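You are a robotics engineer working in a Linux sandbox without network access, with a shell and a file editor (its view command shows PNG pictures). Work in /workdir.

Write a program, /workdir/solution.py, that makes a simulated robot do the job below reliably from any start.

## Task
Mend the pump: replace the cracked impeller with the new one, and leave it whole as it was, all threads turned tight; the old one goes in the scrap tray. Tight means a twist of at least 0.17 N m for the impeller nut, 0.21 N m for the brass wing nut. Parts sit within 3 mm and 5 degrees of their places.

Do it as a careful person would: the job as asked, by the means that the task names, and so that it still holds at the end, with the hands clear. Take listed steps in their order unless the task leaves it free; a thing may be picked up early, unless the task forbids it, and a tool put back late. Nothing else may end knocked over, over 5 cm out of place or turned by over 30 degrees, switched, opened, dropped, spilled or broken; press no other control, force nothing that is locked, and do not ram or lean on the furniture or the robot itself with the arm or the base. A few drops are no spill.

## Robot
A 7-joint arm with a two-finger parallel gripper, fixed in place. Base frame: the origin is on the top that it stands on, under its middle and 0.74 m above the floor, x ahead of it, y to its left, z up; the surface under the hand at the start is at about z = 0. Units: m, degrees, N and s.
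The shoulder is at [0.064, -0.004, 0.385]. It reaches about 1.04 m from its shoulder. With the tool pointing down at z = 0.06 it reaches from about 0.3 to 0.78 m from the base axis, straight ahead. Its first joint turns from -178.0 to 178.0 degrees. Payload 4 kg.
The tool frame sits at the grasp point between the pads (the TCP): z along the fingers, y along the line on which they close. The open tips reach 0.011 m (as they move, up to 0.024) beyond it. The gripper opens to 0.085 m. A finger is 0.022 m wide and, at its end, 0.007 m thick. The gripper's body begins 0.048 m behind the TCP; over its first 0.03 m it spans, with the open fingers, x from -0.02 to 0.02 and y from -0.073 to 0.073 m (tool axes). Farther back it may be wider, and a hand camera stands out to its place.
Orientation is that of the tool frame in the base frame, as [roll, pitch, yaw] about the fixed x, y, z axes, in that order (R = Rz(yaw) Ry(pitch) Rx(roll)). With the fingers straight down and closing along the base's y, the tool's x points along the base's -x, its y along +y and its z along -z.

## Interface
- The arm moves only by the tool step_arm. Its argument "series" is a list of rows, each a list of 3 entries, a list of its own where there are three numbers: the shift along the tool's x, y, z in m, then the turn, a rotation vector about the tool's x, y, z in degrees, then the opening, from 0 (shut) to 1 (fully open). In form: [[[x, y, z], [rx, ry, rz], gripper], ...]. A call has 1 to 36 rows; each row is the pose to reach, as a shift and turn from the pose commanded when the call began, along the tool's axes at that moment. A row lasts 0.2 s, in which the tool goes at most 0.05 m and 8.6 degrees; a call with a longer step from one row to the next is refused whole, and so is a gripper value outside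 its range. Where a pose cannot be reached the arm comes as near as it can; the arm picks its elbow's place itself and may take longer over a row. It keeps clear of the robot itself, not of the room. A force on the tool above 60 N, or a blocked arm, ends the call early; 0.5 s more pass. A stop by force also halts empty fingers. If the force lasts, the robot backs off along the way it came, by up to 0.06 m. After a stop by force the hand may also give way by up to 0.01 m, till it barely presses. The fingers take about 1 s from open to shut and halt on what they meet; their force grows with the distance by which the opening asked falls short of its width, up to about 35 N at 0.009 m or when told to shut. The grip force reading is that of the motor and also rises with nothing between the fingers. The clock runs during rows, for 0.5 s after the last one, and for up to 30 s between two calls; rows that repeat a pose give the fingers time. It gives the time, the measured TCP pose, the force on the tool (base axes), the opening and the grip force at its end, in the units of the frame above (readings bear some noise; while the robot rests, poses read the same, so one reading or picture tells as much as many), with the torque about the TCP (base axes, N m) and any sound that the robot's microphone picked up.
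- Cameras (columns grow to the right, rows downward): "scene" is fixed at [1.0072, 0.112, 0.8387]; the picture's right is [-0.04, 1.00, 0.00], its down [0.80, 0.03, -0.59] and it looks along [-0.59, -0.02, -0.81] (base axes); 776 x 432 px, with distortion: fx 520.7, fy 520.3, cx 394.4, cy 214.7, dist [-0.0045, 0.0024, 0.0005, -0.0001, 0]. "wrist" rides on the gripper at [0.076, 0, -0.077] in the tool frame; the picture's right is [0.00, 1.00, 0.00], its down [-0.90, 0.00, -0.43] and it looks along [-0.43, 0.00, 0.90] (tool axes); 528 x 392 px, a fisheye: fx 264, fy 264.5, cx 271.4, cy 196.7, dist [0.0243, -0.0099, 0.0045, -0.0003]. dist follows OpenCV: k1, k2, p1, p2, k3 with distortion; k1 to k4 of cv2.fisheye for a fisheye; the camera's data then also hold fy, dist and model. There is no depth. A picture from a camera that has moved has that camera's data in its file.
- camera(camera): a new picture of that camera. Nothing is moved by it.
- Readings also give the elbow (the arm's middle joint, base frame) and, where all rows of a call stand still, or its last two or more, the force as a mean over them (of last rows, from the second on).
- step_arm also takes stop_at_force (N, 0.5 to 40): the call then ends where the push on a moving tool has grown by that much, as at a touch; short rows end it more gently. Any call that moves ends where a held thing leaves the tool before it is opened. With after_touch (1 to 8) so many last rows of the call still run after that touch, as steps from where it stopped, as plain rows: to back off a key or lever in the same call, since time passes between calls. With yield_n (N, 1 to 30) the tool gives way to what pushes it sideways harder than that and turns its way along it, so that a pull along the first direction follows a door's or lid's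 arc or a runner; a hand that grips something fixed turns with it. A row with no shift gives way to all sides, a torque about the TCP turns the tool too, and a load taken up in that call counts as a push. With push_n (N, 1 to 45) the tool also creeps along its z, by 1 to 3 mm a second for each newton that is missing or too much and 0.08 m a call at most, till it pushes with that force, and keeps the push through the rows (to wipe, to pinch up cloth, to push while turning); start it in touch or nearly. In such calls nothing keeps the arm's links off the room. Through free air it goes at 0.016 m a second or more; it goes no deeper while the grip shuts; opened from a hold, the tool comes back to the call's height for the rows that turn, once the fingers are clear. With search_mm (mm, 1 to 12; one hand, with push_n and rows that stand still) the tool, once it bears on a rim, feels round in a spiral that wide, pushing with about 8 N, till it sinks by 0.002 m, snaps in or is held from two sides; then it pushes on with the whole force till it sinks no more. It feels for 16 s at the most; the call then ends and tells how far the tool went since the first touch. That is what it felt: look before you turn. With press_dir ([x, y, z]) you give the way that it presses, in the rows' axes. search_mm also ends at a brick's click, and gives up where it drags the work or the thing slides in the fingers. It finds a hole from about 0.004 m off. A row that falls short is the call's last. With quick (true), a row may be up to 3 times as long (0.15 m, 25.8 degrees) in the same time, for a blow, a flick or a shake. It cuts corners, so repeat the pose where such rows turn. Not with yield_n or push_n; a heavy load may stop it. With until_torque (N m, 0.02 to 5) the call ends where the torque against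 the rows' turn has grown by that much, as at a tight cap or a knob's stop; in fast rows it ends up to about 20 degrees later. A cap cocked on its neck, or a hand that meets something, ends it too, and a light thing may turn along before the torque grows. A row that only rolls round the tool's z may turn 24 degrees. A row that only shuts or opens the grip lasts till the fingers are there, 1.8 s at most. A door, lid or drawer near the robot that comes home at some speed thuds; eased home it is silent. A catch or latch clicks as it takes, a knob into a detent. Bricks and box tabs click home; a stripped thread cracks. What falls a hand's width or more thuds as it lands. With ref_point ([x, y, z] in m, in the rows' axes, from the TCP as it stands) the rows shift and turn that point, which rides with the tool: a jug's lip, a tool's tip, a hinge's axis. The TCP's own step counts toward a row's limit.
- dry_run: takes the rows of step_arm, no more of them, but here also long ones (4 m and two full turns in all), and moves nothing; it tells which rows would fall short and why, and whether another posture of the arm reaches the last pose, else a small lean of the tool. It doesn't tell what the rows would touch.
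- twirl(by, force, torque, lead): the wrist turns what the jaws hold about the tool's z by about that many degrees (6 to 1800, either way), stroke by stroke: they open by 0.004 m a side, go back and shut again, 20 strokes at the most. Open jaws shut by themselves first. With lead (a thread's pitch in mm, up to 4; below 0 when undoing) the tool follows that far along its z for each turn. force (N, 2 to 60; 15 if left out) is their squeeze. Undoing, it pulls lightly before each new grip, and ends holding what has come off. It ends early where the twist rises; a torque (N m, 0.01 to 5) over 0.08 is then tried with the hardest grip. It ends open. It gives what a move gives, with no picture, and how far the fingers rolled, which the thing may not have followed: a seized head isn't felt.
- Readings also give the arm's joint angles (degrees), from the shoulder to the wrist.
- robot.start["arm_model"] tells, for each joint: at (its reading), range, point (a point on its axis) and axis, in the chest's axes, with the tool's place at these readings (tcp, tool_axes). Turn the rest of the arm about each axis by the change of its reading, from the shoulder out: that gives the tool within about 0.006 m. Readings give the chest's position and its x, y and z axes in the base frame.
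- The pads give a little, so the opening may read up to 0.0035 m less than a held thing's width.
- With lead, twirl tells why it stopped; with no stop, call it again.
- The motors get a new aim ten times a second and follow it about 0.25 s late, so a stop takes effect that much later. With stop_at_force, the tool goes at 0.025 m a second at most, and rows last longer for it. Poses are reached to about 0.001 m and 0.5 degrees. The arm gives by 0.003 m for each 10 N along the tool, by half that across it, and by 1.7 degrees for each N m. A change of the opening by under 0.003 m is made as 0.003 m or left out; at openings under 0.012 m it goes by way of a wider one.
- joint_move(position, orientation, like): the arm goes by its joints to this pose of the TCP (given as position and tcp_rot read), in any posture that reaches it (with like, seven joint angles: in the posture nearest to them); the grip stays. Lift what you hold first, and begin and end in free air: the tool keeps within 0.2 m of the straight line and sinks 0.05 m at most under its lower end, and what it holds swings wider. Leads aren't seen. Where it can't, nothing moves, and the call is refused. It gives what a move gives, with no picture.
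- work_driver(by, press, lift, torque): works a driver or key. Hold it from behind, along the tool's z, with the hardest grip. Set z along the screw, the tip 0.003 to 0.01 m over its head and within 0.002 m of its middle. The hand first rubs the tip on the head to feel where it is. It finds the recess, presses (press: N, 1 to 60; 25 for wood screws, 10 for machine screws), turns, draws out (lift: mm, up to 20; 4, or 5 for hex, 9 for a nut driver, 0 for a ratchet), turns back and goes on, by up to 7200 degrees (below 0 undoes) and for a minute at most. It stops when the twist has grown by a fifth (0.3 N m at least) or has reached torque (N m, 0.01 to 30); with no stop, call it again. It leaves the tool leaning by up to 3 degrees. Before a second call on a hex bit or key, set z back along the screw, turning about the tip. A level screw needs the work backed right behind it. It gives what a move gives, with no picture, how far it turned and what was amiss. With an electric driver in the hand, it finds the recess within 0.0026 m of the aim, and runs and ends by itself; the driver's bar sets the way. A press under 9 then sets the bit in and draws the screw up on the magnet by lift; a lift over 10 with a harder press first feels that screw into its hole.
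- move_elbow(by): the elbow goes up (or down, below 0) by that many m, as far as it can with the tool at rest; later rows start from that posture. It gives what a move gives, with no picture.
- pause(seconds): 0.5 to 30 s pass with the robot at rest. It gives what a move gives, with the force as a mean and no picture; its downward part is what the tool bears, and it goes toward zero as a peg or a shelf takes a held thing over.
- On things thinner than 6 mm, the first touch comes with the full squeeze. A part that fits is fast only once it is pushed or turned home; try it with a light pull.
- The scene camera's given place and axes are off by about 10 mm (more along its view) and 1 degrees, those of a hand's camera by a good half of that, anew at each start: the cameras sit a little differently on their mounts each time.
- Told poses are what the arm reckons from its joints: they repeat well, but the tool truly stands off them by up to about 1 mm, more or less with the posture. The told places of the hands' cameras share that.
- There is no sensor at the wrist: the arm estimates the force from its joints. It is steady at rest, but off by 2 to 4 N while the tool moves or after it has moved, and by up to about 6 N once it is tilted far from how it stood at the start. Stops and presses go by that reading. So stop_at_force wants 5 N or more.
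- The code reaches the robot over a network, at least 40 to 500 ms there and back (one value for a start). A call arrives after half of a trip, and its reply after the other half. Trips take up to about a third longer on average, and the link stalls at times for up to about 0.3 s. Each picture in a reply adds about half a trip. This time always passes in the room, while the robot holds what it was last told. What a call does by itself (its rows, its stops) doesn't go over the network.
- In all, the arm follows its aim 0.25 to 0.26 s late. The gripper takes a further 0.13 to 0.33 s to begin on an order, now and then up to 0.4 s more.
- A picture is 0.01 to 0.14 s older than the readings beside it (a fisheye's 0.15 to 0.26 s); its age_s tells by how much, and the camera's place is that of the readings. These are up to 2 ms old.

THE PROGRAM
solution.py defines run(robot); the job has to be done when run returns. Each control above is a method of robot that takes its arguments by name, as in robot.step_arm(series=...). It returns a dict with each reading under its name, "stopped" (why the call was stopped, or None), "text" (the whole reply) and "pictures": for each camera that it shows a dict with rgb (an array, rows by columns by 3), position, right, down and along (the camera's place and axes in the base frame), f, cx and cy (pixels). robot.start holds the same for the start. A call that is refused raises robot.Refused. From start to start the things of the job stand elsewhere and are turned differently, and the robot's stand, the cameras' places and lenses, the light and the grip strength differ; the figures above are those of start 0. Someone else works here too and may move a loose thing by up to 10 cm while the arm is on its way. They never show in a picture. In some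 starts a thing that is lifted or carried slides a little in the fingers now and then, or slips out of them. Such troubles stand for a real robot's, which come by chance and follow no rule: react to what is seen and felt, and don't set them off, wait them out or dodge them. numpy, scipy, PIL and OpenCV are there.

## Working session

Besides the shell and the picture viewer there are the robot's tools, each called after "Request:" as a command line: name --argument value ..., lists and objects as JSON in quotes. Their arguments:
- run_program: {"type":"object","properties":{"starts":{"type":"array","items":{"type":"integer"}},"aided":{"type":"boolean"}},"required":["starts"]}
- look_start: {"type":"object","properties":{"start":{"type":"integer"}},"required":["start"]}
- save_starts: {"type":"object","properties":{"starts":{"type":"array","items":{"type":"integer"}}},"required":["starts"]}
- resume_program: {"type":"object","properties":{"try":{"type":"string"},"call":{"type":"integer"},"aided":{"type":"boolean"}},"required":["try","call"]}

Start 0 reads:
time: 0.0
position: [0.3361, 0.3105, 0.3505]
tcp_rot: [-180.0, 0.0, 180.0]
contact_force: [0.0, 0.0, 0.0]
wrist_torque: [0.0, 0.0, 0.0]
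finger_gap: 0.0853
gripper_force: 0.0
joint angles: [42.8, 17.9, -7.1, 95.8, 2.3, 66.4, 129.4]
elbow: [0.158, 0.0831, 0.7851]
chest position: [-0.0, 0.0002, 0.3849]
chest axes: [[1.0, 0.0, 0.0], [0.0, 1.0, 0.0], [0.0, 0.0, 1.0]]
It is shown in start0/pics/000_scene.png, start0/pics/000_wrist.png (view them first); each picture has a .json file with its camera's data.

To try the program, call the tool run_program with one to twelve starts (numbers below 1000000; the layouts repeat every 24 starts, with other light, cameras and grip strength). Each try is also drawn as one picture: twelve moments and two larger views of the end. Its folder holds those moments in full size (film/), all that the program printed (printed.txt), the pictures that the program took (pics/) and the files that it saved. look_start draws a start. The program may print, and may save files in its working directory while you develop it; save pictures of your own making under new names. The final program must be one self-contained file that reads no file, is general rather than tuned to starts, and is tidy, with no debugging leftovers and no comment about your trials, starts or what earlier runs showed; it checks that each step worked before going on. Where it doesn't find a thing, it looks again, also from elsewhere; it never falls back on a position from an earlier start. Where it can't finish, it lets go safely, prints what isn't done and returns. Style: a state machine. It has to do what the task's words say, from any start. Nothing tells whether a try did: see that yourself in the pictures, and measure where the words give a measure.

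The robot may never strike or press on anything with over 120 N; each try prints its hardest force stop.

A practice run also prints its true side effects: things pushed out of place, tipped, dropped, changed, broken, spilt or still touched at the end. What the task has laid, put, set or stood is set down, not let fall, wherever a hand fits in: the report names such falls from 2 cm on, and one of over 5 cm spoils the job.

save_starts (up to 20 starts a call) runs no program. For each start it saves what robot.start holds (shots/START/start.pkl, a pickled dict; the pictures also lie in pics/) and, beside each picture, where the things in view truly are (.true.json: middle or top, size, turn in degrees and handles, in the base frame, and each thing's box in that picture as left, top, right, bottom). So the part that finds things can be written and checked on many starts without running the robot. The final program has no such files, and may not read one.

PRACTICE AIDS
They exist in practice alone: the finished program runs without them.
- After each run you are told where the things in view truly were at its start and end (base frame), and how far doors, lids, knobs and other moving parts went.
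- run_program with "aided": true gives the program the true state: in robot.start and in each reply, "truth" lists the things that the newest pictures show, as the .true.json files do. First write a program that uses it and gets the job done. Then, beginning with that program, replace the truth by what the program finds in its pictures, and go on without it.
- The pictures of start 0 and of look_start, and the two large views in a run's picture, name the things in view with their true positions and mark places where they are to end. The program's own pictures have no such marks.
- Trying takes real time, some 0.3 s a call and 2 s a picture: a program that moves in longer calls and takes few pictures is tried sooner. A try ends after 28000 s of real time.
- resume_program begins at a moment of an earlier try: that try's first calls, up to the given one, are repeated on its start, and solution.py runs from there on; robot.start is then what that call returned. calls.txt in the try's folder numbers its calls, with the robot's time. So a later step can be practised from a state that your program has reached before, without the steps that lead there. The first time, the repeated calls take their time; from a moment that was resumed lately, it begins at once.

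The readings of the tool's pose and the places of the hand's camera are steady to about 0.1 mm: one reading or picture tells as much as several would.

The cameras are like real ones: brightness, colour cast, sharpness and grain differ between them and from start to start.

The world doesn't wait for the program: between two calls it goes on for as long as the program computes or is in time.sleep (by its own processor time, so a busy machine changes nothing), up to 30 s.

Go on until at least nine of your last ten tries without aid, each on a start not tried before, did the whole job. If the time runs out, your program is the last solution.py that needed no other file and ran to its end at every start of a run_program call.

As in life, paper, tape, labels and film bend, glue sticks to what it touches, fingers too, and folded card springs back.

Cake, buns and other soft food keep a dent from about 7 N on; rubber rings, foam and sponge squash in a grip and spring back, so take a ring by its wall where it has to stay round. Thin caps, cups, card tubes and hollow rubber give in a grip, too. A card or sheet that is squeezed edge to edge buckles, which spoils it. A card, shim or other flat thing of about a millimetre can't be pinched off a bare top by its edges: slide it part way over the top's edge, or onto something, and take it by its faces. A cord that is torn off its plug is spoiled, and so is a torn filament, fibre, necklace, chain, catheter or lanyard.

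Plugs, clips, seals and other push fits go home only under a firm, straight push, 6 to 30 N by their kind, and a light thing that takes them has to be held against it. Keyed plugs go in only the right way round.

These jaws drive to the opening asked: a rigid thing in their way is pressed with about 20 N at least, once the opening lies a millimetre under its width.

```bash
cd /workdir; ls -laR . | head -50; cat start0/pics/*.json; nproc; free -g; python3 -c "import cv2, scipy, numpy; print(cv2.__version__, scipy.__version__, numpy.__version__)"
```

```text
.:
total 16
drwxr-xr-x  4 agent agent 4096 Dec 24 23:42 .
drwxr-xr-x 22 root  root  4096 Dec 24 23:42 ..
drwxr-xr-x  2 agent agent 4096 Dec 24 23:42 pics
drwxr-xr-x  3 agent agent 4096 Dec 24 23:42 start0

./pics:
total 8
drwxr-xr-x 2 agent agent 4096 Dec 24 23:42 .
drwxr-xr-x 4 agent agent 4096 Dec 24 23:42 ..

./start0:
total 12
drwxr-xr-x 3 agent agent 4096 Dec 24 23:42 .
drwxr-xr-x 4 agent agent 4096 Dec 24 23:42 ..
drwxr-xr-x 2 agent agent 4096 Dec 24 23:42 pics

./start0/pics:
total 792
drwxr-xr-x 2 agent agent   4096 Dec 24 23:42 .
drwxr-xr-x 3 agent agent   4096 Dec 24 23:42 ..
-rw-r--r-- 1 agent agent    273 Jan  1  1970 000_scene.json
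-rw-r--r-- 1 agent agent 498382 Jan  1  1970 000_scene.png
-rw-r--r-- 1 agent agent    269 Jan  1  1970 000_wrist.json
-rw-r--r-- 1 agent agent 293375 Jan  1  1970 000_wrist.png
{"position": [1.0072, 0.112, 0.8387], "right": [-0.0373, 0.9993, 0.0], "down": [0.8044, 0.03, -0.5933], "along": [-0.5929, -0.0221, -0.805], "f": 520.7, "cx": 394.4, "cy": 214.7, "fy": 520.3, "dist": [-0.0045, 0.0024, 0.0005, -0.0001, 0], "model": "radial", "age_s": 0.034}{"position": [0.2609, 0.31, 0.4285], "right": [0.0008, 1.0, 0.0008], "down": [0.9029, -0.001, 0.4301], "along": [0.4301, 0.0003, -0.9029], "f": 264.0, "cx": 271.4, "cy": 196.7, "fy": 264.5, "dist": [0.0243, -0.0099, 0.0045, -0.0003], "model": "fisheye", "age_s": 0.258}2
               total        used        free      shared  buff/cache   available
Mem:               3           0           3           0           0           3
Swap:              0           0           0
4.12.0 1.16.1 2.3.5
```

View /workdir/start0/pics/000_scene.png

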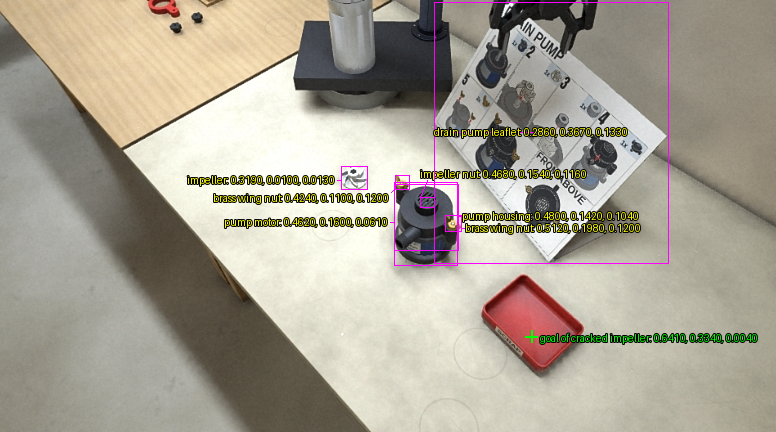

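View /workdir/start0/pics/000_wrist.png

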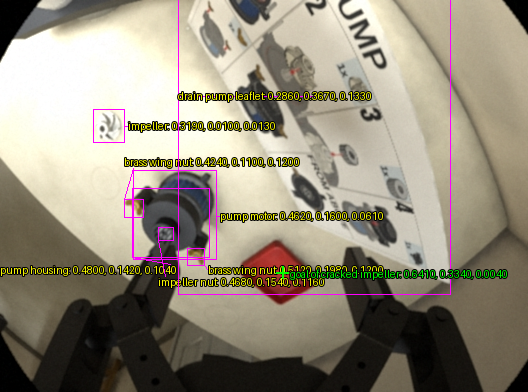

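Request:
save_starts --starts '[0,1,2,3,4,5,6,7,8,9,10,11]'

```text
shots/0: start.pkl, pics/000_scene.true.json, pics/000_wrist.true.json
shots/1: start.pkl, pics/000_scene.true.json, pics/000_wrist.true.json
shots/2: start.pkl, pics/000_scene.true.json, pics/000_wrist.true.json
shots/3: start.pkl, pics/000_scene.true.json, pics/000_wrist.true.json
shots/4: start.pkl, pics/000_scene.true.json, pics/000_wrist.true.json
shots/5: start.pkl, pics/000_scene.true.json, pics/000_wrist.true.json
shots/6: start.pkl, pics/000_scene.true.json, pics/000_wrist.true.json
shots/7: start.pkl, pics/000_scene.true.json, pics/000_wrist.true.json
shots/8: start.pkl, pics/000_scene.true.json, pics/000_wrist.true.json
shots/9: start.pkl, pics/000_scene.true.json, pics/000_wrist.true.json
shots/10: start.pkl, pics/000_scene.true.json, pics/000_wrist.true.json
shots/11: start.pkl, pics/000_scene.true.json, pics/000_wrist.true.json
```

```bash
cd /workdir; ls -R shots/0; cat shots/0/pics/000_scene.true.json; echo; python3 -c "
import pickle
d=pickle.load(open('shots/0/start.pkl','rb'))
for k,v in d.items():
    if k=='pictures':
        for c,p in v.items(): print(c,{a:(b if a!='rgb' else b.shape) for a,b in p.items()})
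    else: print(k,repr(v))
"
```

```text
shots/0:
pics
start.pkl

shots/0/pics:
000_scene.json
000_scene.png
000_scene.true.json
000_wrist.json
000_wrist.png
000_wrist.true.json
{"time_s": 0.0, "things": [{"name": "impeller", "centre": [0.319, 0.01, 0.013], "size": [0.056, 0.056, 0.025], "yaw": -90.0, "tilt": 0, "foot_top_z": [0.0, 0.025], "box": [341, 166, 367, 189]}, {"name": "pump housing", "centre": [0.48, 0.142, 0.104], "size": [0.145, 0.128, 0.052], "yaw": 45.0, "tilt": 0, "foot_top_z": [0.078, 0.13], "box": [394, 184, 458, 250]}, {"name": "impeller nut", "centre": [0.468, 0.154, 0.116], "size": [0.024, 0.024, 0.015], "yaw": 45.0, "tilt": 0, "foot_top_z": [0.109, 0.124], "box": [420, 197, 434, 207]}, {"name": "brass wing nut", "centre": [0.424, 0.11, 0.12], "size": [0.032, 0.016, 0.02], "yaw": 45.0, "tilt": 0, "foot_top_z": [0.11, 0.13], "box": [395, 175, 409, 189]}, {"name": "brass wing nut", "centre": [0.512, 0.198, 0.12], "size": [0.032, 0.016, 0.02], "yaw": 45.0, "tilt": 0, "foot_top_z": [0.11, 0.13], "box": [445, 215, 461, 231]}, {"name": "scrap tray inside", "top": [0.641, 0.334, 0.004], "size": [0.128, 0.098], "yaw": 41.0}, {"name": "drain pump leaflet", "centre": [0.286, 0.367, 0.133], "size": [0.42, 0.193, 0.265], "yaw": 29.0, "tilt": 0, "foot_top_z": [0.0, 0.265], "box": [434, 2, 668, 263]}, {"name": "pump motor", "centre": [0.462, 0.16, 0.061], "size": [0.146, 0.128, 0.121], "yaw": 45.0, "tilt": 0, "foot_top_z": [0.0, 0.121], "box": [394, 182, 457, 265]}]}
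stopped None
text 'time: 0.0\nposition: [0.3361, 0.3105, 0.3505]\ntcp_rot: [-180.0, 0.0, 180.0]\ncontact_force: [0.0, 0.0, 0.0]\nwrist_torque: [0.0, 0.0, 0.0]\nfinger_gap: 0.0853\ngripper_force: 0.0\njoint angles: [42.8, 17.9, -7.1, 95.8, 2.3, 66.4, 129.4]\nelbow: [0.158, 0.0831, 0.7851]\nchest position: [-0.0, 0.0002, 0.3849]\nchest axes: [[1.0, 0.0, 0.0], [0.0, 1.0, 0.0], [0.0, 0.0, 1.0]]'
time 0.0
position [0.3361, 0.3105, 0.3505]
tcp_rot [-180.0, 0.0, 180.0]
contact_force [0.0, 0.0, 0.0]
wrist_torque [0.0, 0.0, 0.0]
finger_gap 0.0853
gripper_force 0.0
joint angles [42.8, 17.9, -7.1, 95.8, 2.3, 66.4, 129.4]
elbow [0.158, 0.0831, 0.7851]
chest position [-0.0, 0.0002, 0.3849]
chest axes [[1.0, 0.0, 0.0], [0.0, 1.0, 0.0], [0.0, 0.0, 1.0]]
scene {'position': array([1.0072, 0.112 , 0.8387]), 'right': array([-0.0373,  0.9993,  0.    ]), 'down': array([ 0.8044,  0.03  , -0.5933]), 'along': array([-0.5929, -0.0221, -0.805 ]), 'f': 520.7, 'cx': 394.4, 'cy': 214.7, 'fy': 520.3, 'dist': array([-0.0045,  0.0024,  0.0005, -0.0001,  0.    ]), 'model': 'radial', 'age_s': 0.034, 'rgb': (432, 776, 3)}
wrist {'position': array([0.2609, 0.31  , 0.4285]), 'right': array([8.e-04, 1.e+00, 8.e-04]), 'down': array([ 0.9029, -0.001 ,  0.4301]), 'along': array([ 4.301e-01,  3.000e-04, -9.029e-01]), 'f': 264.0, 'cx': 271.4, 'cy': 196.7, 'fy': 264.5, 'dist': array([ 0.0243, -0.0099,  0.0045, -0.0003]), 'model': 'fisheye', 'age_s': 0.258, 'rgb': (392, 528, 3)}
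arm_model {'at': [42.82, 17.89, -7.1, 95.82, 2.35, 66.4, 129.45], 'range': [[-175.0, 175.0], [-126.0, 126.0], [-175.0, 175.0], [2.0, 145.0], [-175.0, 175.0], [-117.0, 117.0], [-175.0, 175.0]], 'point': [[0.06, 0.0, -0.1283], [0.0637, -0.0039, 0.0], [0.1154, 0.0353, 0.2002], [0.1579, 0.0834, 0.4007], [0.2745, 0.235, 0.3176], [0.3361, 0.31, 0.2753], [0.336, 0.3103, 0.1078]], 'axis': [[0.0, 0.0, 1.0], [-0.6797, 0.7335, 0.0], [-0.2253, -0.2088, -0.9517], [-0.7608, 0.6479, 0.038], [-0.5827, -0.7076, 0.3998], [-0.7718, 0.6358, 0.0004], [-0.0001, -0.0008, 1.0]], 'slides': [False, False, False, False, False, False, False], 'tcp': [0.336, 0.3104, -0.0342], 'tool_axes': [[-1.0, 0.0006, -0.0001], [0.0006, 1.0, 0.0008], [0.0001, 0.0008, -1.0]]}
```

Request:
save_starts --starts '[12,13,14,15,16,17,18,19,20,21,22,23]'

```text
shots/12: start.pkl, pics/000_scene.true.json, pics/000_wrist.true.json
shots/13: start.pkl, pics/000_scene.true.json, pics/000_wrist.true.json
shots/14: start.pkl, pics/000_scene.true.json, pics/000_wrist.true.json
shots/15: start.pkl, pics/000_scene.true.json, pics/000_wrist.true.json
shots/16: start.pkl, pics/000_scene.true.json, pics/000_wrist.true.json
shots/17: start.pkl, pics/000_scene.true.json, pics/000_wrist.true.json
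shots/18: start.pkl, pics/000_scene.true.json, pics/000_wrist.true.json
shots/19: start.pkl, pics/000_scene.true.json, pics/000_wrist.true.json
shots/20: start.pkl, pics/000_scene.true.json, pics/000_wrist.true.json
shots/21: start.pkl, pics/000_scene.true.json, pics/000_wrist.true.json
shots/22: start.pkl, pics/000_scene.true.json, pics/000_wrist.true.json
shots/23: start.pkl, pics/000_scene.true.json, pics/000_wrist.true.json
```

```bash
cd /workdir; mkdir -p v dev; python3 -c "
import pickle,json,cv2,numpy as np
for g in range(4):
    ims=[]
    for s in range(g*6,g*6+6):
        d=pickle.load(open(f'shots/{s}/start.pkl','rb'))
        im=d['pictures']['scene']['rgb'][:,:,::-1].copy()
        im=cv2.resize(im,(776,432))
        cv2.putText(im,str(s),(5,25),0,1,(0,255,255),2)
        ims.append(im)
    cv2.imwrite(f'v/sc{g}.png',np.vstack([np.hstack(ims[i*2:i*2+2]) for i in range(3)]))
for s in range(24):
    d=pickle.load(open(f'shots/{s}/start.pkl','rb'))
    t=json.load(open(f'shots/{s}/pics/000_scene.true.json'))
    print(s,d['position'],d['tcp_rot'],d['joint angles'],d['pictures']['scene']['position'],d['pictures']['scene']['rgb'].shape,d['pictures']['scene']['f'],d['pictures']['wrist']['rgb'].shape,d['pictures']['wrist']['f'], d['arm_model']['point'][0])
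    for x in t['things']: print('    ',x['name'],x.get('centre',x.get('top')),x['size'],x['yaw'])
" > v/list.txt; head -100 v/list.txt
```

```text
0 [0.3361, 0.3105, 0.3505] [-180.0, 0.0, 180.0] [42.8, 17.9, -7.1, 95.8, 2.3, 66.4, 129.4] [1.0072 0.112  0.8387] (432, 776, 3) 520.7 (392, 528, 3) 264.0 [0.06, 0.0, -0.1283]
     impeller [0.319, 0.01, 0.013] [0.056, 0.056, 0.025] -90.0
     pump housing [0.48, 0.142, 0.104] [0.145, 0.128, 0.052] 45.0
     impeller nut [0.468, 0.154, 0.116] [0.024, 0.024, 0.015] 45.0
     brass wing nut [0.424, 0.11, 0.12] [0.032, 0.016, 0.02] 45.0
     brass wing nut [0.512, 0.198, 0.12] [0.032, 0.016, 0.02] 45.0
     scrap tray inside [0.641, 0.334, 0.004] [0.128, 0.098] 41.0
     drain pump leaflet [0.286, 0.367, 0.133] [0.42, 0.193, 0.265] 29.0
     pump motor [0.462, 0.16, 0.061] [0.146, 0.128, 0.121] 45.0
1 [0.4406, 0.0947, 0.4008] [180.0, 0.0, -180.0] [-30.5, 23.1, -63.2, 92.1, 20.9, 77.9, 144.7] [1.2805 0.0531 1.212 ] (432, 776, 3) 582.9 (392, 528, 3) 264.0 [0.06, 0.0, -0.1283]
     impeller [0.376, -0.135, 0.013] [0.056, 0.056, 0.025] -4.0
     pump housing [0.551, 0.142, 0.104] [0.145, 0.128, 0.052] 45.0
     impeller nut [0.539, 0.154, 0.116] [0.024, 0.024, 0.015] 45.0
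     brass wing nut [0.495, 0.11, 0.12] [0.032, 0.016, 0.02] 45.0
     brass wing nut [0.583, 0.198, 0.12] [0.032, 0.016, 0.02] 45.0
     scrap tray inside [0.712, 0.334, 0.004] [0.128, 0.098] 41.0
     pump motor [0.533, 0.16, 0.061] [0.146, 0.128, 0.121] 45.0
2 [0.4182, 0.036, 0.3905] [180.0, 0.0, 179.9] [-48.8, 24.3, -76.4, 98.7, 24.3, 76.5, 147.6] [1.1465 0.1471 0.8091] (432, 776, 3) 544.1 (392, 528, 3) 264.0 [0.06, 0.0, -0.1283]
     impeller [0.423, 0.078, 0.013] [0.056, 0.056, 0.025] -37.0
     pump housing [0.516, 0.177, 0.104] [0.145, 0.128, 0.052] 45.0
     impeller nut [0.503, 0.19, 0.116] [0.024, 0.024, 0.015] 45.0
     brass wing nut [0.46, 0.146, 0.12] [0.032, 0.016, 0.02] 45.0
     brass wing nut [0.547, 0.233, 0.12] [0.032, 0.016, 0.02] 45.0
     scrap tray inside [0.677, 0.37, 0.004] [0.128, 0.098] 41.0
     pump motor [0.498, 0.195, 0.061] [0.146, 0.128, 0.121] 45.0
     drain pump leaflet [0.264, 0.3, 0.133] [0.42, 0.193, 0.265] 42.0
3 [0.5559, -0.0527, 0.3235] [-180.0, 0.0, 180.0] [23.3, 35.6, 50.5, 83.8, -27.9, 73.7, -150.3] [ 0.3484 -0.5369  0.6011] (432, 776, 3) 546.8 (392, 528, 3) 264.0 [0.06, 0.0, -0.1283]
     impeller [0.507, -0.059, 0.013] [0.056, 0.056, 0.025] 67.0
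     pump housing [0.551, 0.142, 0.104] [0.145, 0.128, 0.052] 45.0
     impeller nut [0.539, 0.154, 0.116] [0.024, 0.024, 0.015] 45.0
     brass wing nut [0.495, 0.11, 0.12] [0.032, 0.016, 0.02] 45.0
     brass wing nut [0.583, 0.198, 0.12] [0.032, 0.016, 0.02] 45.0
     scrap tray inside [0.712, 0.334, 0.004] [0.128, 0.098] 41.0
     pump motor [0.533, 0.16, 0.061] [0.146, 0.128, 0.121] 45.0
4 [0.354, 0.3282, 0.3159] [179.9, 0.0, 180.0] [42.6, 23.1, -7.7, 95.0, 3.4, 62.1, 128.8] [ 0.4164 -0.2241  0.798 ] (432, 776, 3) 555.4 (392, 528, 3) 264.0 [0.06, 0.0, -0.1283]
     impeller [0.371, 0.125, 0.013] [0.056, 0.056, 0.025] -174.0
     pump housing [0.48, 0.213, 0.104] [0.145, 0.128, 0.052] 45.0
     impeller nut [0.468, 0.225, 0.116] [0.024, 0.024, 0.015] 45.0
     brass wing nut [0.424, 0.181, 0.12] [0.032, 0.016, 0.02] 45.0
     brass wing nut [0.512, 0.269, 0.12] [0.032, 0.016, 0.02] 45.0
     scrap tray inside [0.641, 0.405, 0.004] [0.128, 0.098] 41.0
     drain pump leaflet [0.352, 0.493, 0.133] [0.42, 0.193, 0.265] 42.0
     pump motor [0.462, 0.231, 0.061] [0.146, 0.128, 0.121] 45.0
     scrap tray [0.641, 0.405, 0.016] [0.14, 0.11, 0.032] 41.0
5 [0.4534, 0.2992, 0.4036] [-180.0, 0.0, 179.9] [31.0, 26.4, -10.0, 73.1, 4.5, 80.9, 139.2] [0.6947 0.9554 0.8611] (432, 776, 3) 507.7 (392, 528, 3) 264.0 [0.06, 0.0, -0.1283]
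     impeller [0.449, 0.385, 0.013] [0.056, 0.056, 0.025] 178.0
     pump housing [0.339, 0.49, 0.104] [0.145, 0.128, 0.052] 90.0
     impeller nut [0.322, 0.49, 0.116] [0.024, 0.024, 0.015] 90.0
     brass wing nut [0.322, 0.428, 0.12] [0.032, 0.016, 0.02] 90.0
     brass wing nut [0.322, 0.552, 0.12] [0.032, 0.016, 0.02] 90.0
     scrap tray inside [0.317, 0.74, 0.004] [0.128, 0.098] 86.0
     pump motor [0.314, 0.49, 0.061] [0.146, 0.128, 0.121] 90.0
6 [0.5085, 0.0368, 0.4023] [-180.0, 0.0, 180.0] [-33.3, 33.6, -66.0, 81.2, 30.5, 84.5, 148.2] [ 0.5731 -0.437   0.8774] (432, 776, 3) 437.7 (392, 528, 3) 264.0 [0.06, 0.0, -0.1283]
     impeller [0.455, -0.136, 0.013] [0.056, 0.056, 0.025] 37.0
     pump housing [0.551, 0.142, 0.104] [0.145, 0.128, 0.052] 45.0
     impeller nut [0.539, 0.154, 0.116] [0.024, 0.024, 0.015] 45.0
     brass wing nut [0.495, 0.11, 0.12] [0.032, 0.016, 0.02] 45.0
     brass wing nut [0.583, 0.198, 0.12] [0.032, 0.016, 0.02] 45.0
     scrap tray inside [0.712, 0.334, 0.004] [0.128, 0.098] 41.0
     pump motor [0.533, 0.16, 0.061] [0.146, 0.128, 0.121] 45.0
7 [0.4636, 0.0753, 0.3878] [180.0, 0.0, 180.0] [-31.7, 27.3, -63.8, 90.7, 24.9, 77.7, 145.0] [ 0.7305 -0.3001  0.8611] (432, 776, 3) 506.6 (392, 528, 3) 264.0 [0.06, 0.0, -0.1283]
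     impeller [0.428, -0.069, 0.013] [0.056, 0.056, 0.025] -74.0
     pump housing [0.551, 0.142, 0.104] [0.145, 0.128, 0.052] 45.0
     impeller nut [0.539, 0.154, 0.116] [0.024, 0.024, 0.015] 45.0
     brass wing nut [0.495, 0.11, 0.12] [0.032, 0.016, 0.02] 45.0
     brass wing nut [0.583, 0.198, 0.12] [0.032, 0.016, 0.02] 45.0
     scrap tray inside [0.712, 0.334, 0.004] [0.128, 0.098] 41.0
     pump motor [0.533, 0.16, 0.061] [0.146, 0.128, 0.121] 45.0
     drain pump leaflet [0.358, 0.353, 0.133] [0.42, 0.193, 0.265] 64.0
8 [0.3826, -0.3855, 0.3397] [-179.9, -0.1, 180.0] [-41.8, 29.3, 13.7, 80.3, -6.9, 71.2, -124.1] [ 0.9241 -0.7002  0.787 ] (432, 776, 3) 508.9 (392, 528, 3) 264.0 [0.06, 0.0, -0.1283]
     impeller [0.14, -0.22, 0.013] [0.056, 0.056, 0.025] 28.0
     pump housing [0.49, -0.289, 0.104] [0.145, 0.128, 0.052] 0.0
     impeller nut [0.49, -0.272, 0.116] [0.024, 0.024, 0.015] 0.0
     brass wing nut [0.428, -0.272, 0.12] [0.032, 0.016, 0.02] 0.0
     brass wing nut [0.552, -0.272, 0.12] [0.032, 0.016, 0.02] 0.0
     scrap tray inside [0.74, -0.267, 0.004] [0.128, 0.098] -4.0
     pump motor [0.49, -0.264, 0.061] [0.146, 0.128, 0.121] 0.0
9 [0.0772, 0.4323, 0.3632] [179.9, 0.1, -180.0] [84.7, 19.2, -4.0, 91.2, 1.5, 69.5, 91.0] [ 0.7472 -0.0206  0.7619] (432, 776, 3) 582.9 (392, 528, 3) 264.0 [0.06, 0.0, -0.1283]
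     impeller [0.416, 0.327, 0.013] [0.056, 0.056, 0.025] -69.0
     pump housing [0.289, 0.39, 0.104] [0.145, 0.128, 0.052] 90.0
     impeller nut [0.272, 0.39, 0.116] [0.024, 0.024, 0.015] 90.0
     brass wing nut [0.272, 0.328, 0.12] [0.032, 0.016, 0.02] 90.0
     brass wing nut [0.272, 0.452, 0.12] [0.032, 0.016, 0.02] 90.0
     scrap tray inside [0.293, 0.549, 0.004] [0.128, 0.098] -3.0
     drain pump leaflet [-0.026, 0.465, 0.133] [0.42, 0.193, 0.265] 94.0
     pump motor [0.264, 0.39, 0.061] [0.146, 0.128, 0.121] 90.0
     scrap tray [0.293, 0.549, 0.016] [0.14, 0.11, 0.032] -3.0
10 [0.4353, -0.3249, 0.4099] [-180.0, 0.0, -179.9] [-31.2, 26.2, 16.4, 72.3, -7.2, 82.5, -133.0] [ 0.8975 -0.5975  0.8118] (432, 776, 3) 559.5 (392, 528, 3) 264.0 [0.06, 0.0, -0.1283]
     impeller [0.357, -0.112, 0.013] [0.056, 0.056, 0.025] -14.0
     pump housing [0.49, -0.089, 0.104] [0.145, 0.128, 0.052] 0.0
     impeller nut [0.49, -0.072, 0.116] [0.024, 0.024, 0.015] 0.0
     brass wing nut [0.428, -0.072, 0.12] [0.032, 0.016, 0.02] 0.0
     brass wing nut [0.552, -0.072, 0.12] [0.032, 0.016, 0.02] 0.0
     scrap tray inside [0.74, -0.067, 0.004] [0.128, 0.098] -4.0
11 [0.4813, 0.2428, 0.3867] [-180.0, 0.0, -180.0] [15.2, 27.3, -23.8, 76.8, 10.9, 78.1, 141.1] [ 1.1089 -0.0391  0.825 ] (432, 776, 3) 582.9 (392, 528, 3) 264.0 [0.06, 0.0, -0.1283]
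     impeller [0.335, 0.332, 0.013] [0.056, 0.056, 0.025] 126.0
     pump housing [0.289, 0.49, 0.104] [0.145, 0.128, 0.052] 90.0
     impeller nut [0.272, 0.49, 0.116] [0.024, 0.024, 0.015] 90.0
     brass wing nut [0.272, 0.428, 0.12] [0.032, 0.016, 0.02] 90.0
     brass wing nut [0.272, 0.552, 0.12] [0.032, 0.016, 0.02] 90.0
```

View /workdir/v/sc0.png

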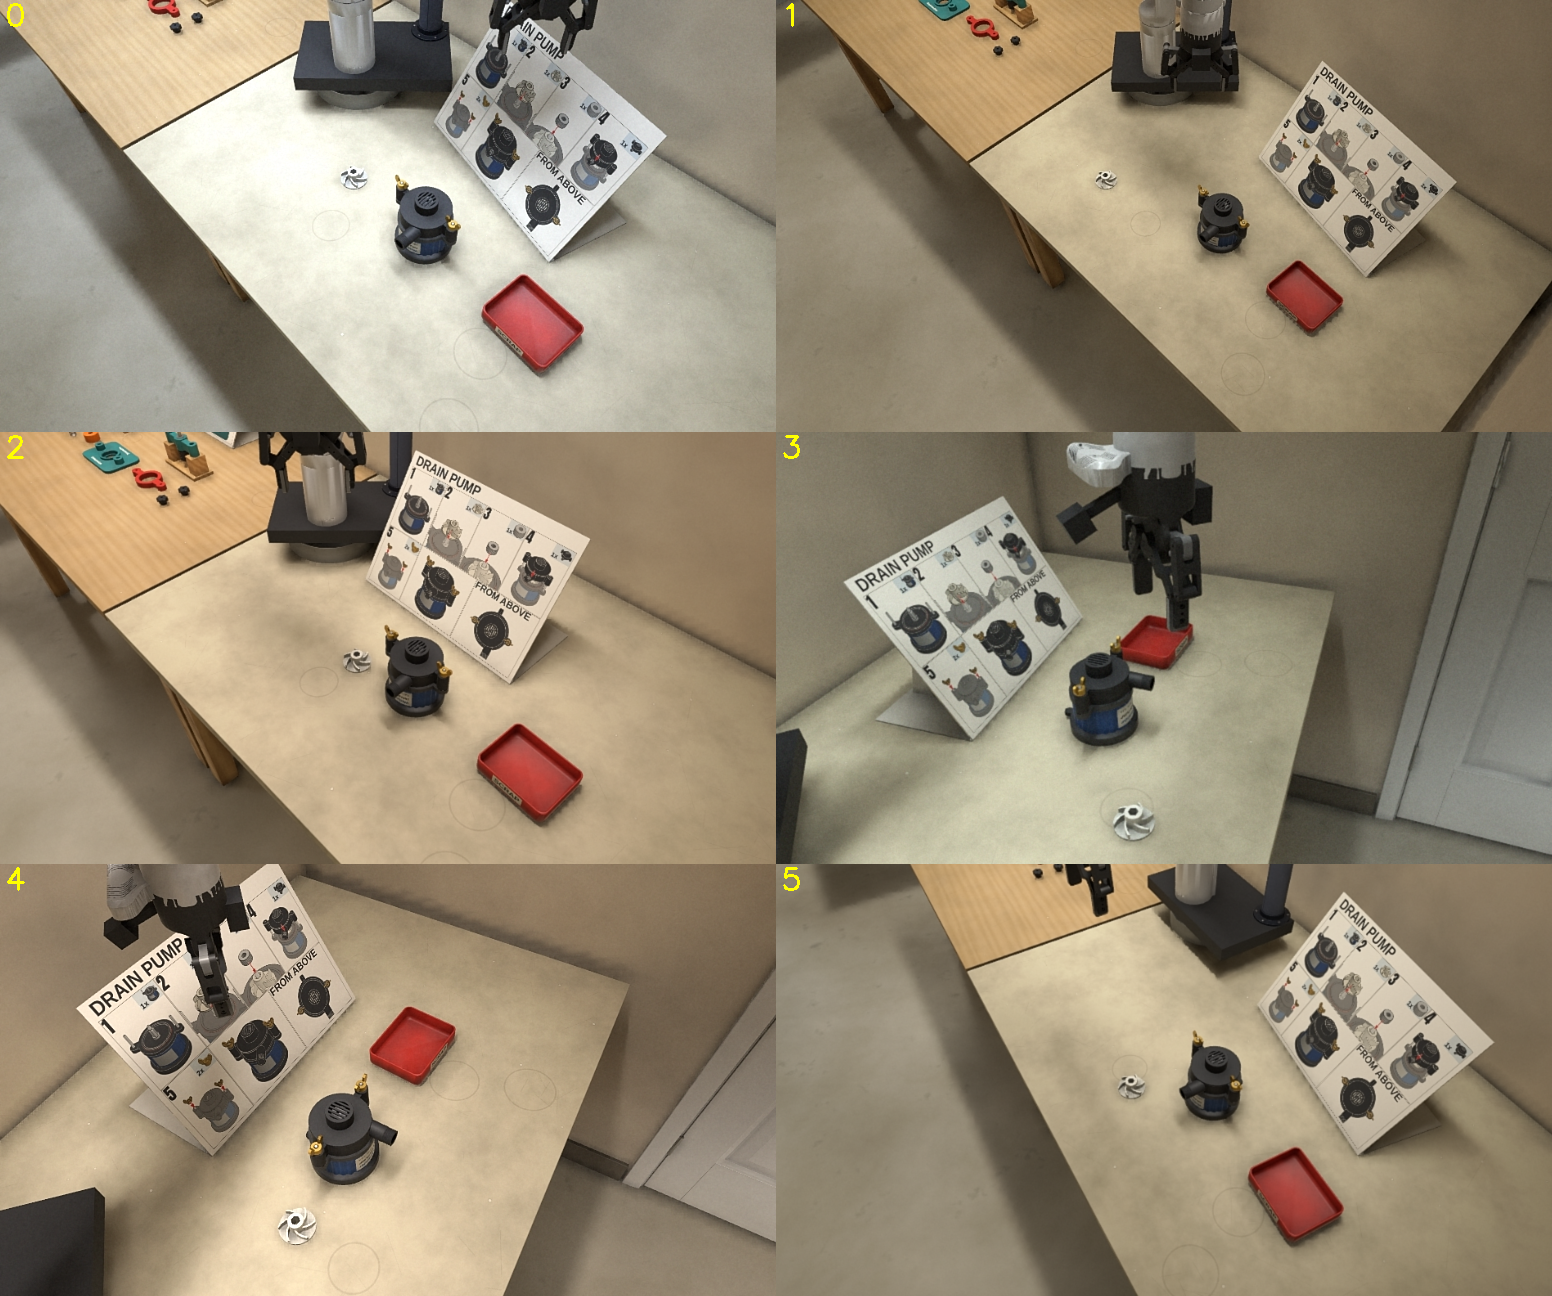

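```bash
cd /workdir; python3 -c "
import pickle,json,cv2,numpy as np
for s in range(24):
    d=pickle.load(open(f'shots/{s}/start.pkl','rb'))
    t=json.load(open(f'shots/{s}/pics/000_scene.true.json'))['things']+json.load(open(f'shots/{s}/pics/000_wrist.true.json'))['things']
    T={x['name']:x for x in t}
    c=np.array(T['impeller nut']['centre'][:2]) if 'impeller nut' in T else None
    yaw=T['pump housing']['yaw']; a=np.radians(yaw); R=np.array([[np.cos(a),np.sin(a)],[-np.sin(a),np.cos(a)]])
    def rel(n):
        if n not in T: return None
        x=T[n]; p=np.array(x.get('centre',x.get('top'))[:2]); return (R@(p-c)).round(3).tolist(), round(x['yaw']-yaw)
    print(s,'pump',c,yaw,'r',np.hypot(*c).round(2),'imp',rel('impeller'),np.hypot(*T['impeller']['centre'][:2]).round(2) if 'impeller' in T else None,'tray',rel('scrap tray inside'),np.hypot(*T['scrap tray inside']['top'][:2]).round(2),'leaf',rel('drain pump leaflet'),'base',(R@-c).round(2),d['position'],sorted(set(T)-{'impeller','pump housing','impeller nut','brass wing nut','scrap tray inside','drain pump leaflet','pump motor','scrap tray'}))
ims=[]
for s in range(6,24):
    d=pickle.load(open(f'shots/{s}/start.pkl','rb'))
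    im=d['pictures']['scene']['rgb'][:,:,::-1].copy()
    im=cv2.resize(im,(582,324),interpolation=cv2.INTER_AREA)
    cv2.putText(im,str(s),(5,25),0,1,(0,255,255),2)
    ims.append(im)
cv2.imwrite('v/sc1.png',np.vstack([np.hstack(ims[i*3:i*3+3]) for i in range(6)]))
"
```

```text
0 pump [0.468 0.154] 45.0 r 0.49 imp ([-0.207, 0.004], -135) 0.32 tray ([0.25, 0.005], -4) 0.72 leaf ([0.022, 0.279], -16) base [-0.44  0.22] [0.3361, 0.3105, 0.3505] []
1 pump [0.539 0.154] 45.0 r 0.56 imp ([-0.32, -0.089], -49) 0.4 tray ([0.25, 0.005], -4) 0.79 leaf None base [-0.49  0.27] [0.4406, 0.0947, 0.4008] []
2 pump [0.503 0.19 ] 45.0 r 0.54 imp ([-0.136, -0.023], -82) 0.43 tray ([0.25, 0.004], -4) 0.77 leaf ([-0.091, 0.247], -3) base [-0.49  0.22] [0.4182, 0.036, 0.3905] []
3 pump [0.539 0.154] 45.0 r 0.56 imp ([-0.173, -0.128], 22) 0.51 tray ([0.25, 0.005], -4) 0.79 leaf None base [-0.49  0.27] [0.5559, -0.0527, 0.3235] []
4 pump [0.468 0.225] 45.0 r 0.52 imp ([-0.139, -0.002], -219) 0.39 tray ([0.25, 0.005], -4) 0.76 leaf ([0.107, 0.272], -3) base [-0.49  0.17] [0.354, 0.3282, 0.3159] []
5 pump [0.322 0.49 ] 90.0 r 0.59 imp ([-0.105, -0.127], 88) 0.59 tray ([0.25, 0.005], -4) 0.81 leaf None base [-0.49  0.32] [0.4534, 0.2992, 0.4036] []
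6 pump [0.539 0.154] 45.0 r 0.56 imp ([-0.264, -0.146], -8) 0.47 tray ([0.25, 0.005], -4) 0.79 leaf None base [-0.49  0.27] [0.5085, 0.0368, 0.4023] []
7 pump [0.539 0.154] 45.0 r 0.56 imp ([-0.236, -0.079], -119) 0.43 tray ([0.25, 0.005], -4) 0.79 leaf ([0.013, 0.269], 19) base [-0.49  0.27] [0.4636, 0.0753, 0.3878] []
8 pump [ 0.49  -0.272] 0.0 r 0.56 imp ([-0.35, 0.052], 28) 0.26 tray ([0.25, 0.005], -4) 0.79 leaf None base [-0.49  0.27] [0.3826, -0.3855, 0.3397] []
9 pump [0.272 0.39 ] 90.0 r 0.48 imp ([-0.063, -0.144], -159) 0.53 tray ([0.159, -0.021], -93) 0.62 leaf ([0.075, 0.298], 4) base [-0.39  0.27] [0.0772, 0.4323, 0.3632] []
10 pump [ 0.49  -0.072] 0.0 r 0.5 imp ([-0.133, -0.04], -14) 0.37 tray ([0.25, 0.005], -4) 0.74 leaf None base [-0.49  0.07] [0.4353, -0.3249, 0.4099] []
11 pump [0.272 0.49 ] 90.0 r 0.56 imp ([-0.158, -0.063], 36) 0.47 tray ([0.25, 0.005], -4) 0.79 leaf None base [-0.49  0.27] [0.4813, 0.2428, 0.3867] []
12 pump [0.322 0.49 ] 90.0 r 0.59 imp ([-0.214, -0.073], -211) 0.48 tray ([0.25, 0.005], -4) 0.81 leaf ([0.021, 0.29], -12) base [-0.49  0.32] [0.2652, 0.3751, 0.3498] []
13 pump [0.539 0.154] 45.0 r 0.56 imp ([-0.151, -0.142], -29) 0.54 tray ([0.25, 0.005], -4) 0.79 leaf ([-0.059, 0.298], 11) base [-0.49  0.27] [0.464, 0.283, 0.3755] []
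14 pump [0.322 0.49 ] 90.0 r 0.59 imp ([-0.058, -0.118], -242) 0.62 tray ([0.25, 0.005], -4) 0.81 leaf ([0.127, 0.32], 11) base [-0.49  0.32] [-0.0427, 0.3739, 0.4133] []
15 pump [0.322 0.49 ] 90.0 r 0.59 imp ([-0.251, -0.053], -42) 0.44 tray ([0.25, 0.005], -4) 0.81 leaf ([-0.033, 0.324], -17) base [-0.49  0.32] [-0.0437, 0.4578, 0.3951] []
16 pump [0.49  0.128] 0.0 r 0.51 imp ([-0.178, 0.095], 92) 0.38 tray ([0.25, 0.005], -4) 0.75 leaf None base [-0.49 -0.13] [0.4495, 0.0954, 0.4147] []
17 pump [0.539 0.154] 45.0 r 0.56 imp ([0.068, -0.236], -134) 0.75 tray ([0.25, 0.005], -4) 0.79 leaf ([-0.039, 0.285], 20) base [-0.49  0.27] [0.5684, 0.1674, 0.3602] ['cracked impeller']Traceback (most recent call last):
  File "<string>", line 12, in <module>
    print(s,'pump',c,yaw,'r',np.hypot(*c).round(2),'imp',rel('impeller'),np.hypot(*T['impeller']['centre'][:2]).round(2) if 'impeller' in T else None,'tray',rel('scrap tray inside'),np.hypot(*T['scrap tray inside']['top'][:2]).round(2),'leaf',rel('drain pump leaflet'),'base',(R@-c).round(2),d['position'],sorted(set(T)-{'impeller','pump housing','impeller nut','brass wing nut','scrap tray inside','drain pump leaflet','pump motor','scrap tray'}))
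                             ~~~~~~~~^^^^
TypeError: numpy.hypot() argument after * must be an iterable, not NoneType
```

View /workdir/v/sc1.png

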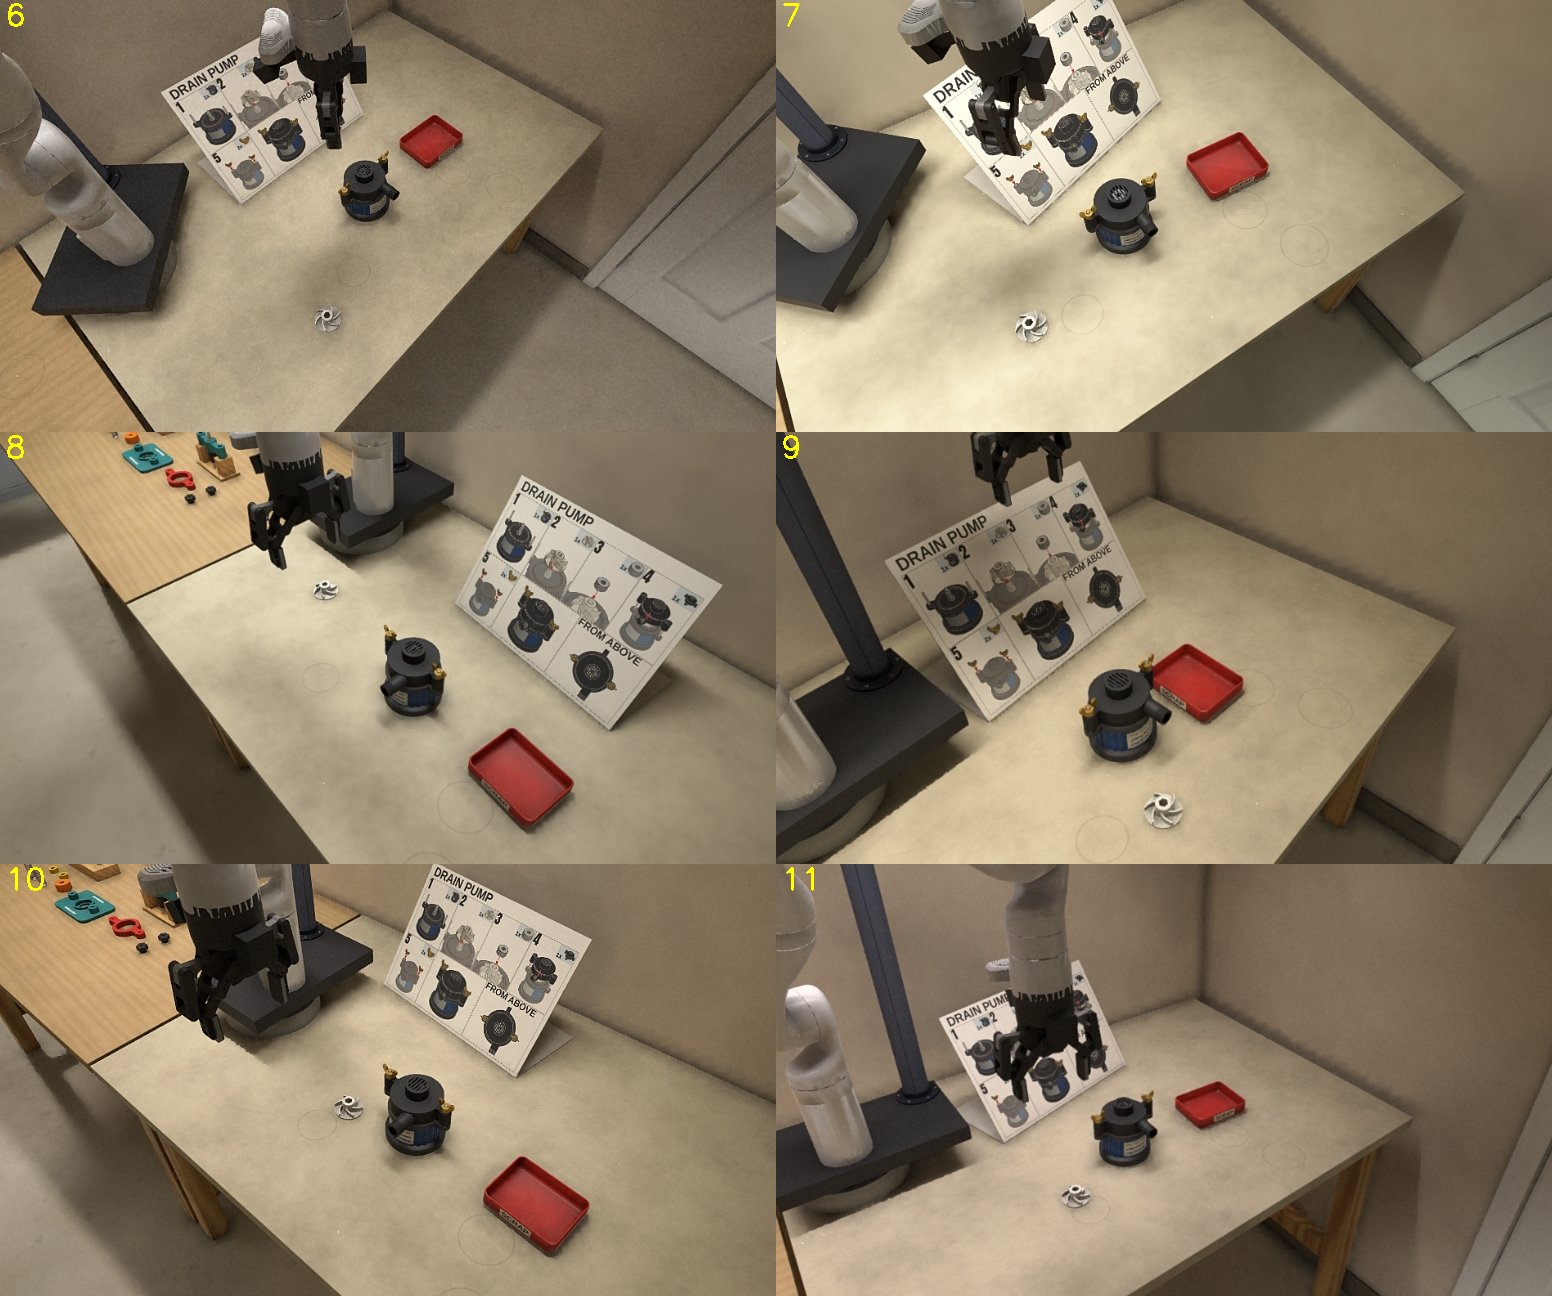

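```bash
cd /workdir; python3 -c "
import pickle,json,cv2,numpy as np
for s in range(17,24):
    d=pickle.load(open(f'shots/{s}/start.pkl','rb'))
    t=json.load(open(f'shots/{s}/pics/000_scene.true.json'))['things']+json.load(open(f'shots/{s}/pics/000_wrist.true.json'))['things']
    T={x['name']:x for x in t}
    w=[x['centre'][:2] for x in json.load(open(f'shots/{s}/pics/000_scene.true.json'))['things'] if x['name']=='brass wing nut']
    c=np.mean(w,0)
    yaw=T['pump housing']['yaw']; a=np.radians(yaw); R=np.array([[np.cos(a),np.sin(a)],[-np.sin(a),np.cos(a)]])
    def rel(n):
        if n not in T: return None
        x=T[n]; p=np.array(x.get('centre',x.get('top'))[:2]); return (R@(p-c)).round(3).tolist(), round(x['yaw']-yaw)
    print(s,'pump',c,yaw,'r',np.hypot(*c).round(2),'imp',rel('impeller'),np.hypot(*T['impeller']['centre'][:2]).round(2) if 'impeller' in T else None,'tray',rel('scrap tray inside'),np.hypot(*T['scrap tray inside']['top'][:2]).round(2),'leaf',rel('drain pump leaflet'),'base',(R@-c).round(2),d['position'])
    if 'cracked impeller' in T: print(T['cracked impeller'])
ims=[]
for s in range(12,24):
    d=pickle.load(open(f'shots/{s}/start.pkl','rb'))
    im=d['pictures']['scene']['rgb'][:,:,::-1].copy()
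    im=cv2.resize(im,(517,288),interpolation=cv2.INTER_AREA)
    cv2.putText(im,str(s),(5,25),0,1,(0,255,255),2)
    ims.append(im)
cv2.imwrite('v/sc1.png',np.vstack([np.hstack(ims[i*3:i*3+3]) for i in range(4)]))
"
```

```text
17 pump [0.539 0.154] 45.0 r 0.56 imp ([0.068, -0.236], -134) 0.75 tray ([0.25, 0.005], -4) 0.79 leaf ([-0.039, 0.285], 20) base [-0.49  0.27] [0.5684, 0.1674, 0.3602]
{'name': 'cracked impeller', 'centre': [0.539, 0.154, 0.097], 'size': [0.056, 0.056, 0.025], 'yaw': 45.0, 'tilt': 0, 'foot_top_z': [0.084, 0.109], 'box': [249, 103, 274, 122]}
18 pump [0.539 0.154] 45.0 r 0.56 imp ([-0.192, 0.014], 77) 0.39 tray ([0.25, 0.005], -4) 0.79 leaf ([-0.031, 0.318], 11) base [-0.49  0.27] [0.2817, 0.3634, 0.3417]
19 pump [0.539 0.154] 45.0 r 0.56 imp ([-0.241, -0.063], -188) 0.42 tray ([0.25, 0.005], -4) 0.79 leaf ([0.095, 0.351], 11) base [-0.49  0.27] [0.3118, 0.4259, 0.3369]
20 pump [0.256 0.437] 45.0 r 0.51 imp ([-0.168, 0.063], -134) 0.37 tray ([0.25, 0.005], -4) 0.75 leaf ([-0.118, 0.293], 7) base [-0.49 -0.13] [0.1983, 0.4148, 0.32]
21 pump [0.468 0.225] 45.0 r 0.52 imp ([-0.144, 0.016], -15) 0.38 tray ([0.25, 0.005], -4) 0.76 leaf None base [-0.49  0.17] [0.4349, 0.1557, 0.3951]
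22 pump [0.468 0.225] 45.0 r 0.52 imp ([-0.209, 0.014], -124) 0.32 tray ([0.25, 0.005], -4) 0.76 leaf ([-0.062, 0.269], 16) base [-0.49  0.17] [0.2825, 0.3627, 0.3714]
23 pump [0.272 0.49 ] 90.0 r 0.56 imp ([-0.167, -0.02], -81) 0.44 tray ([0.25, 0.005], -4) 0.79 leaf None base [-0.49  0.27] [0.4633, 0.2434, 0.3912]
```

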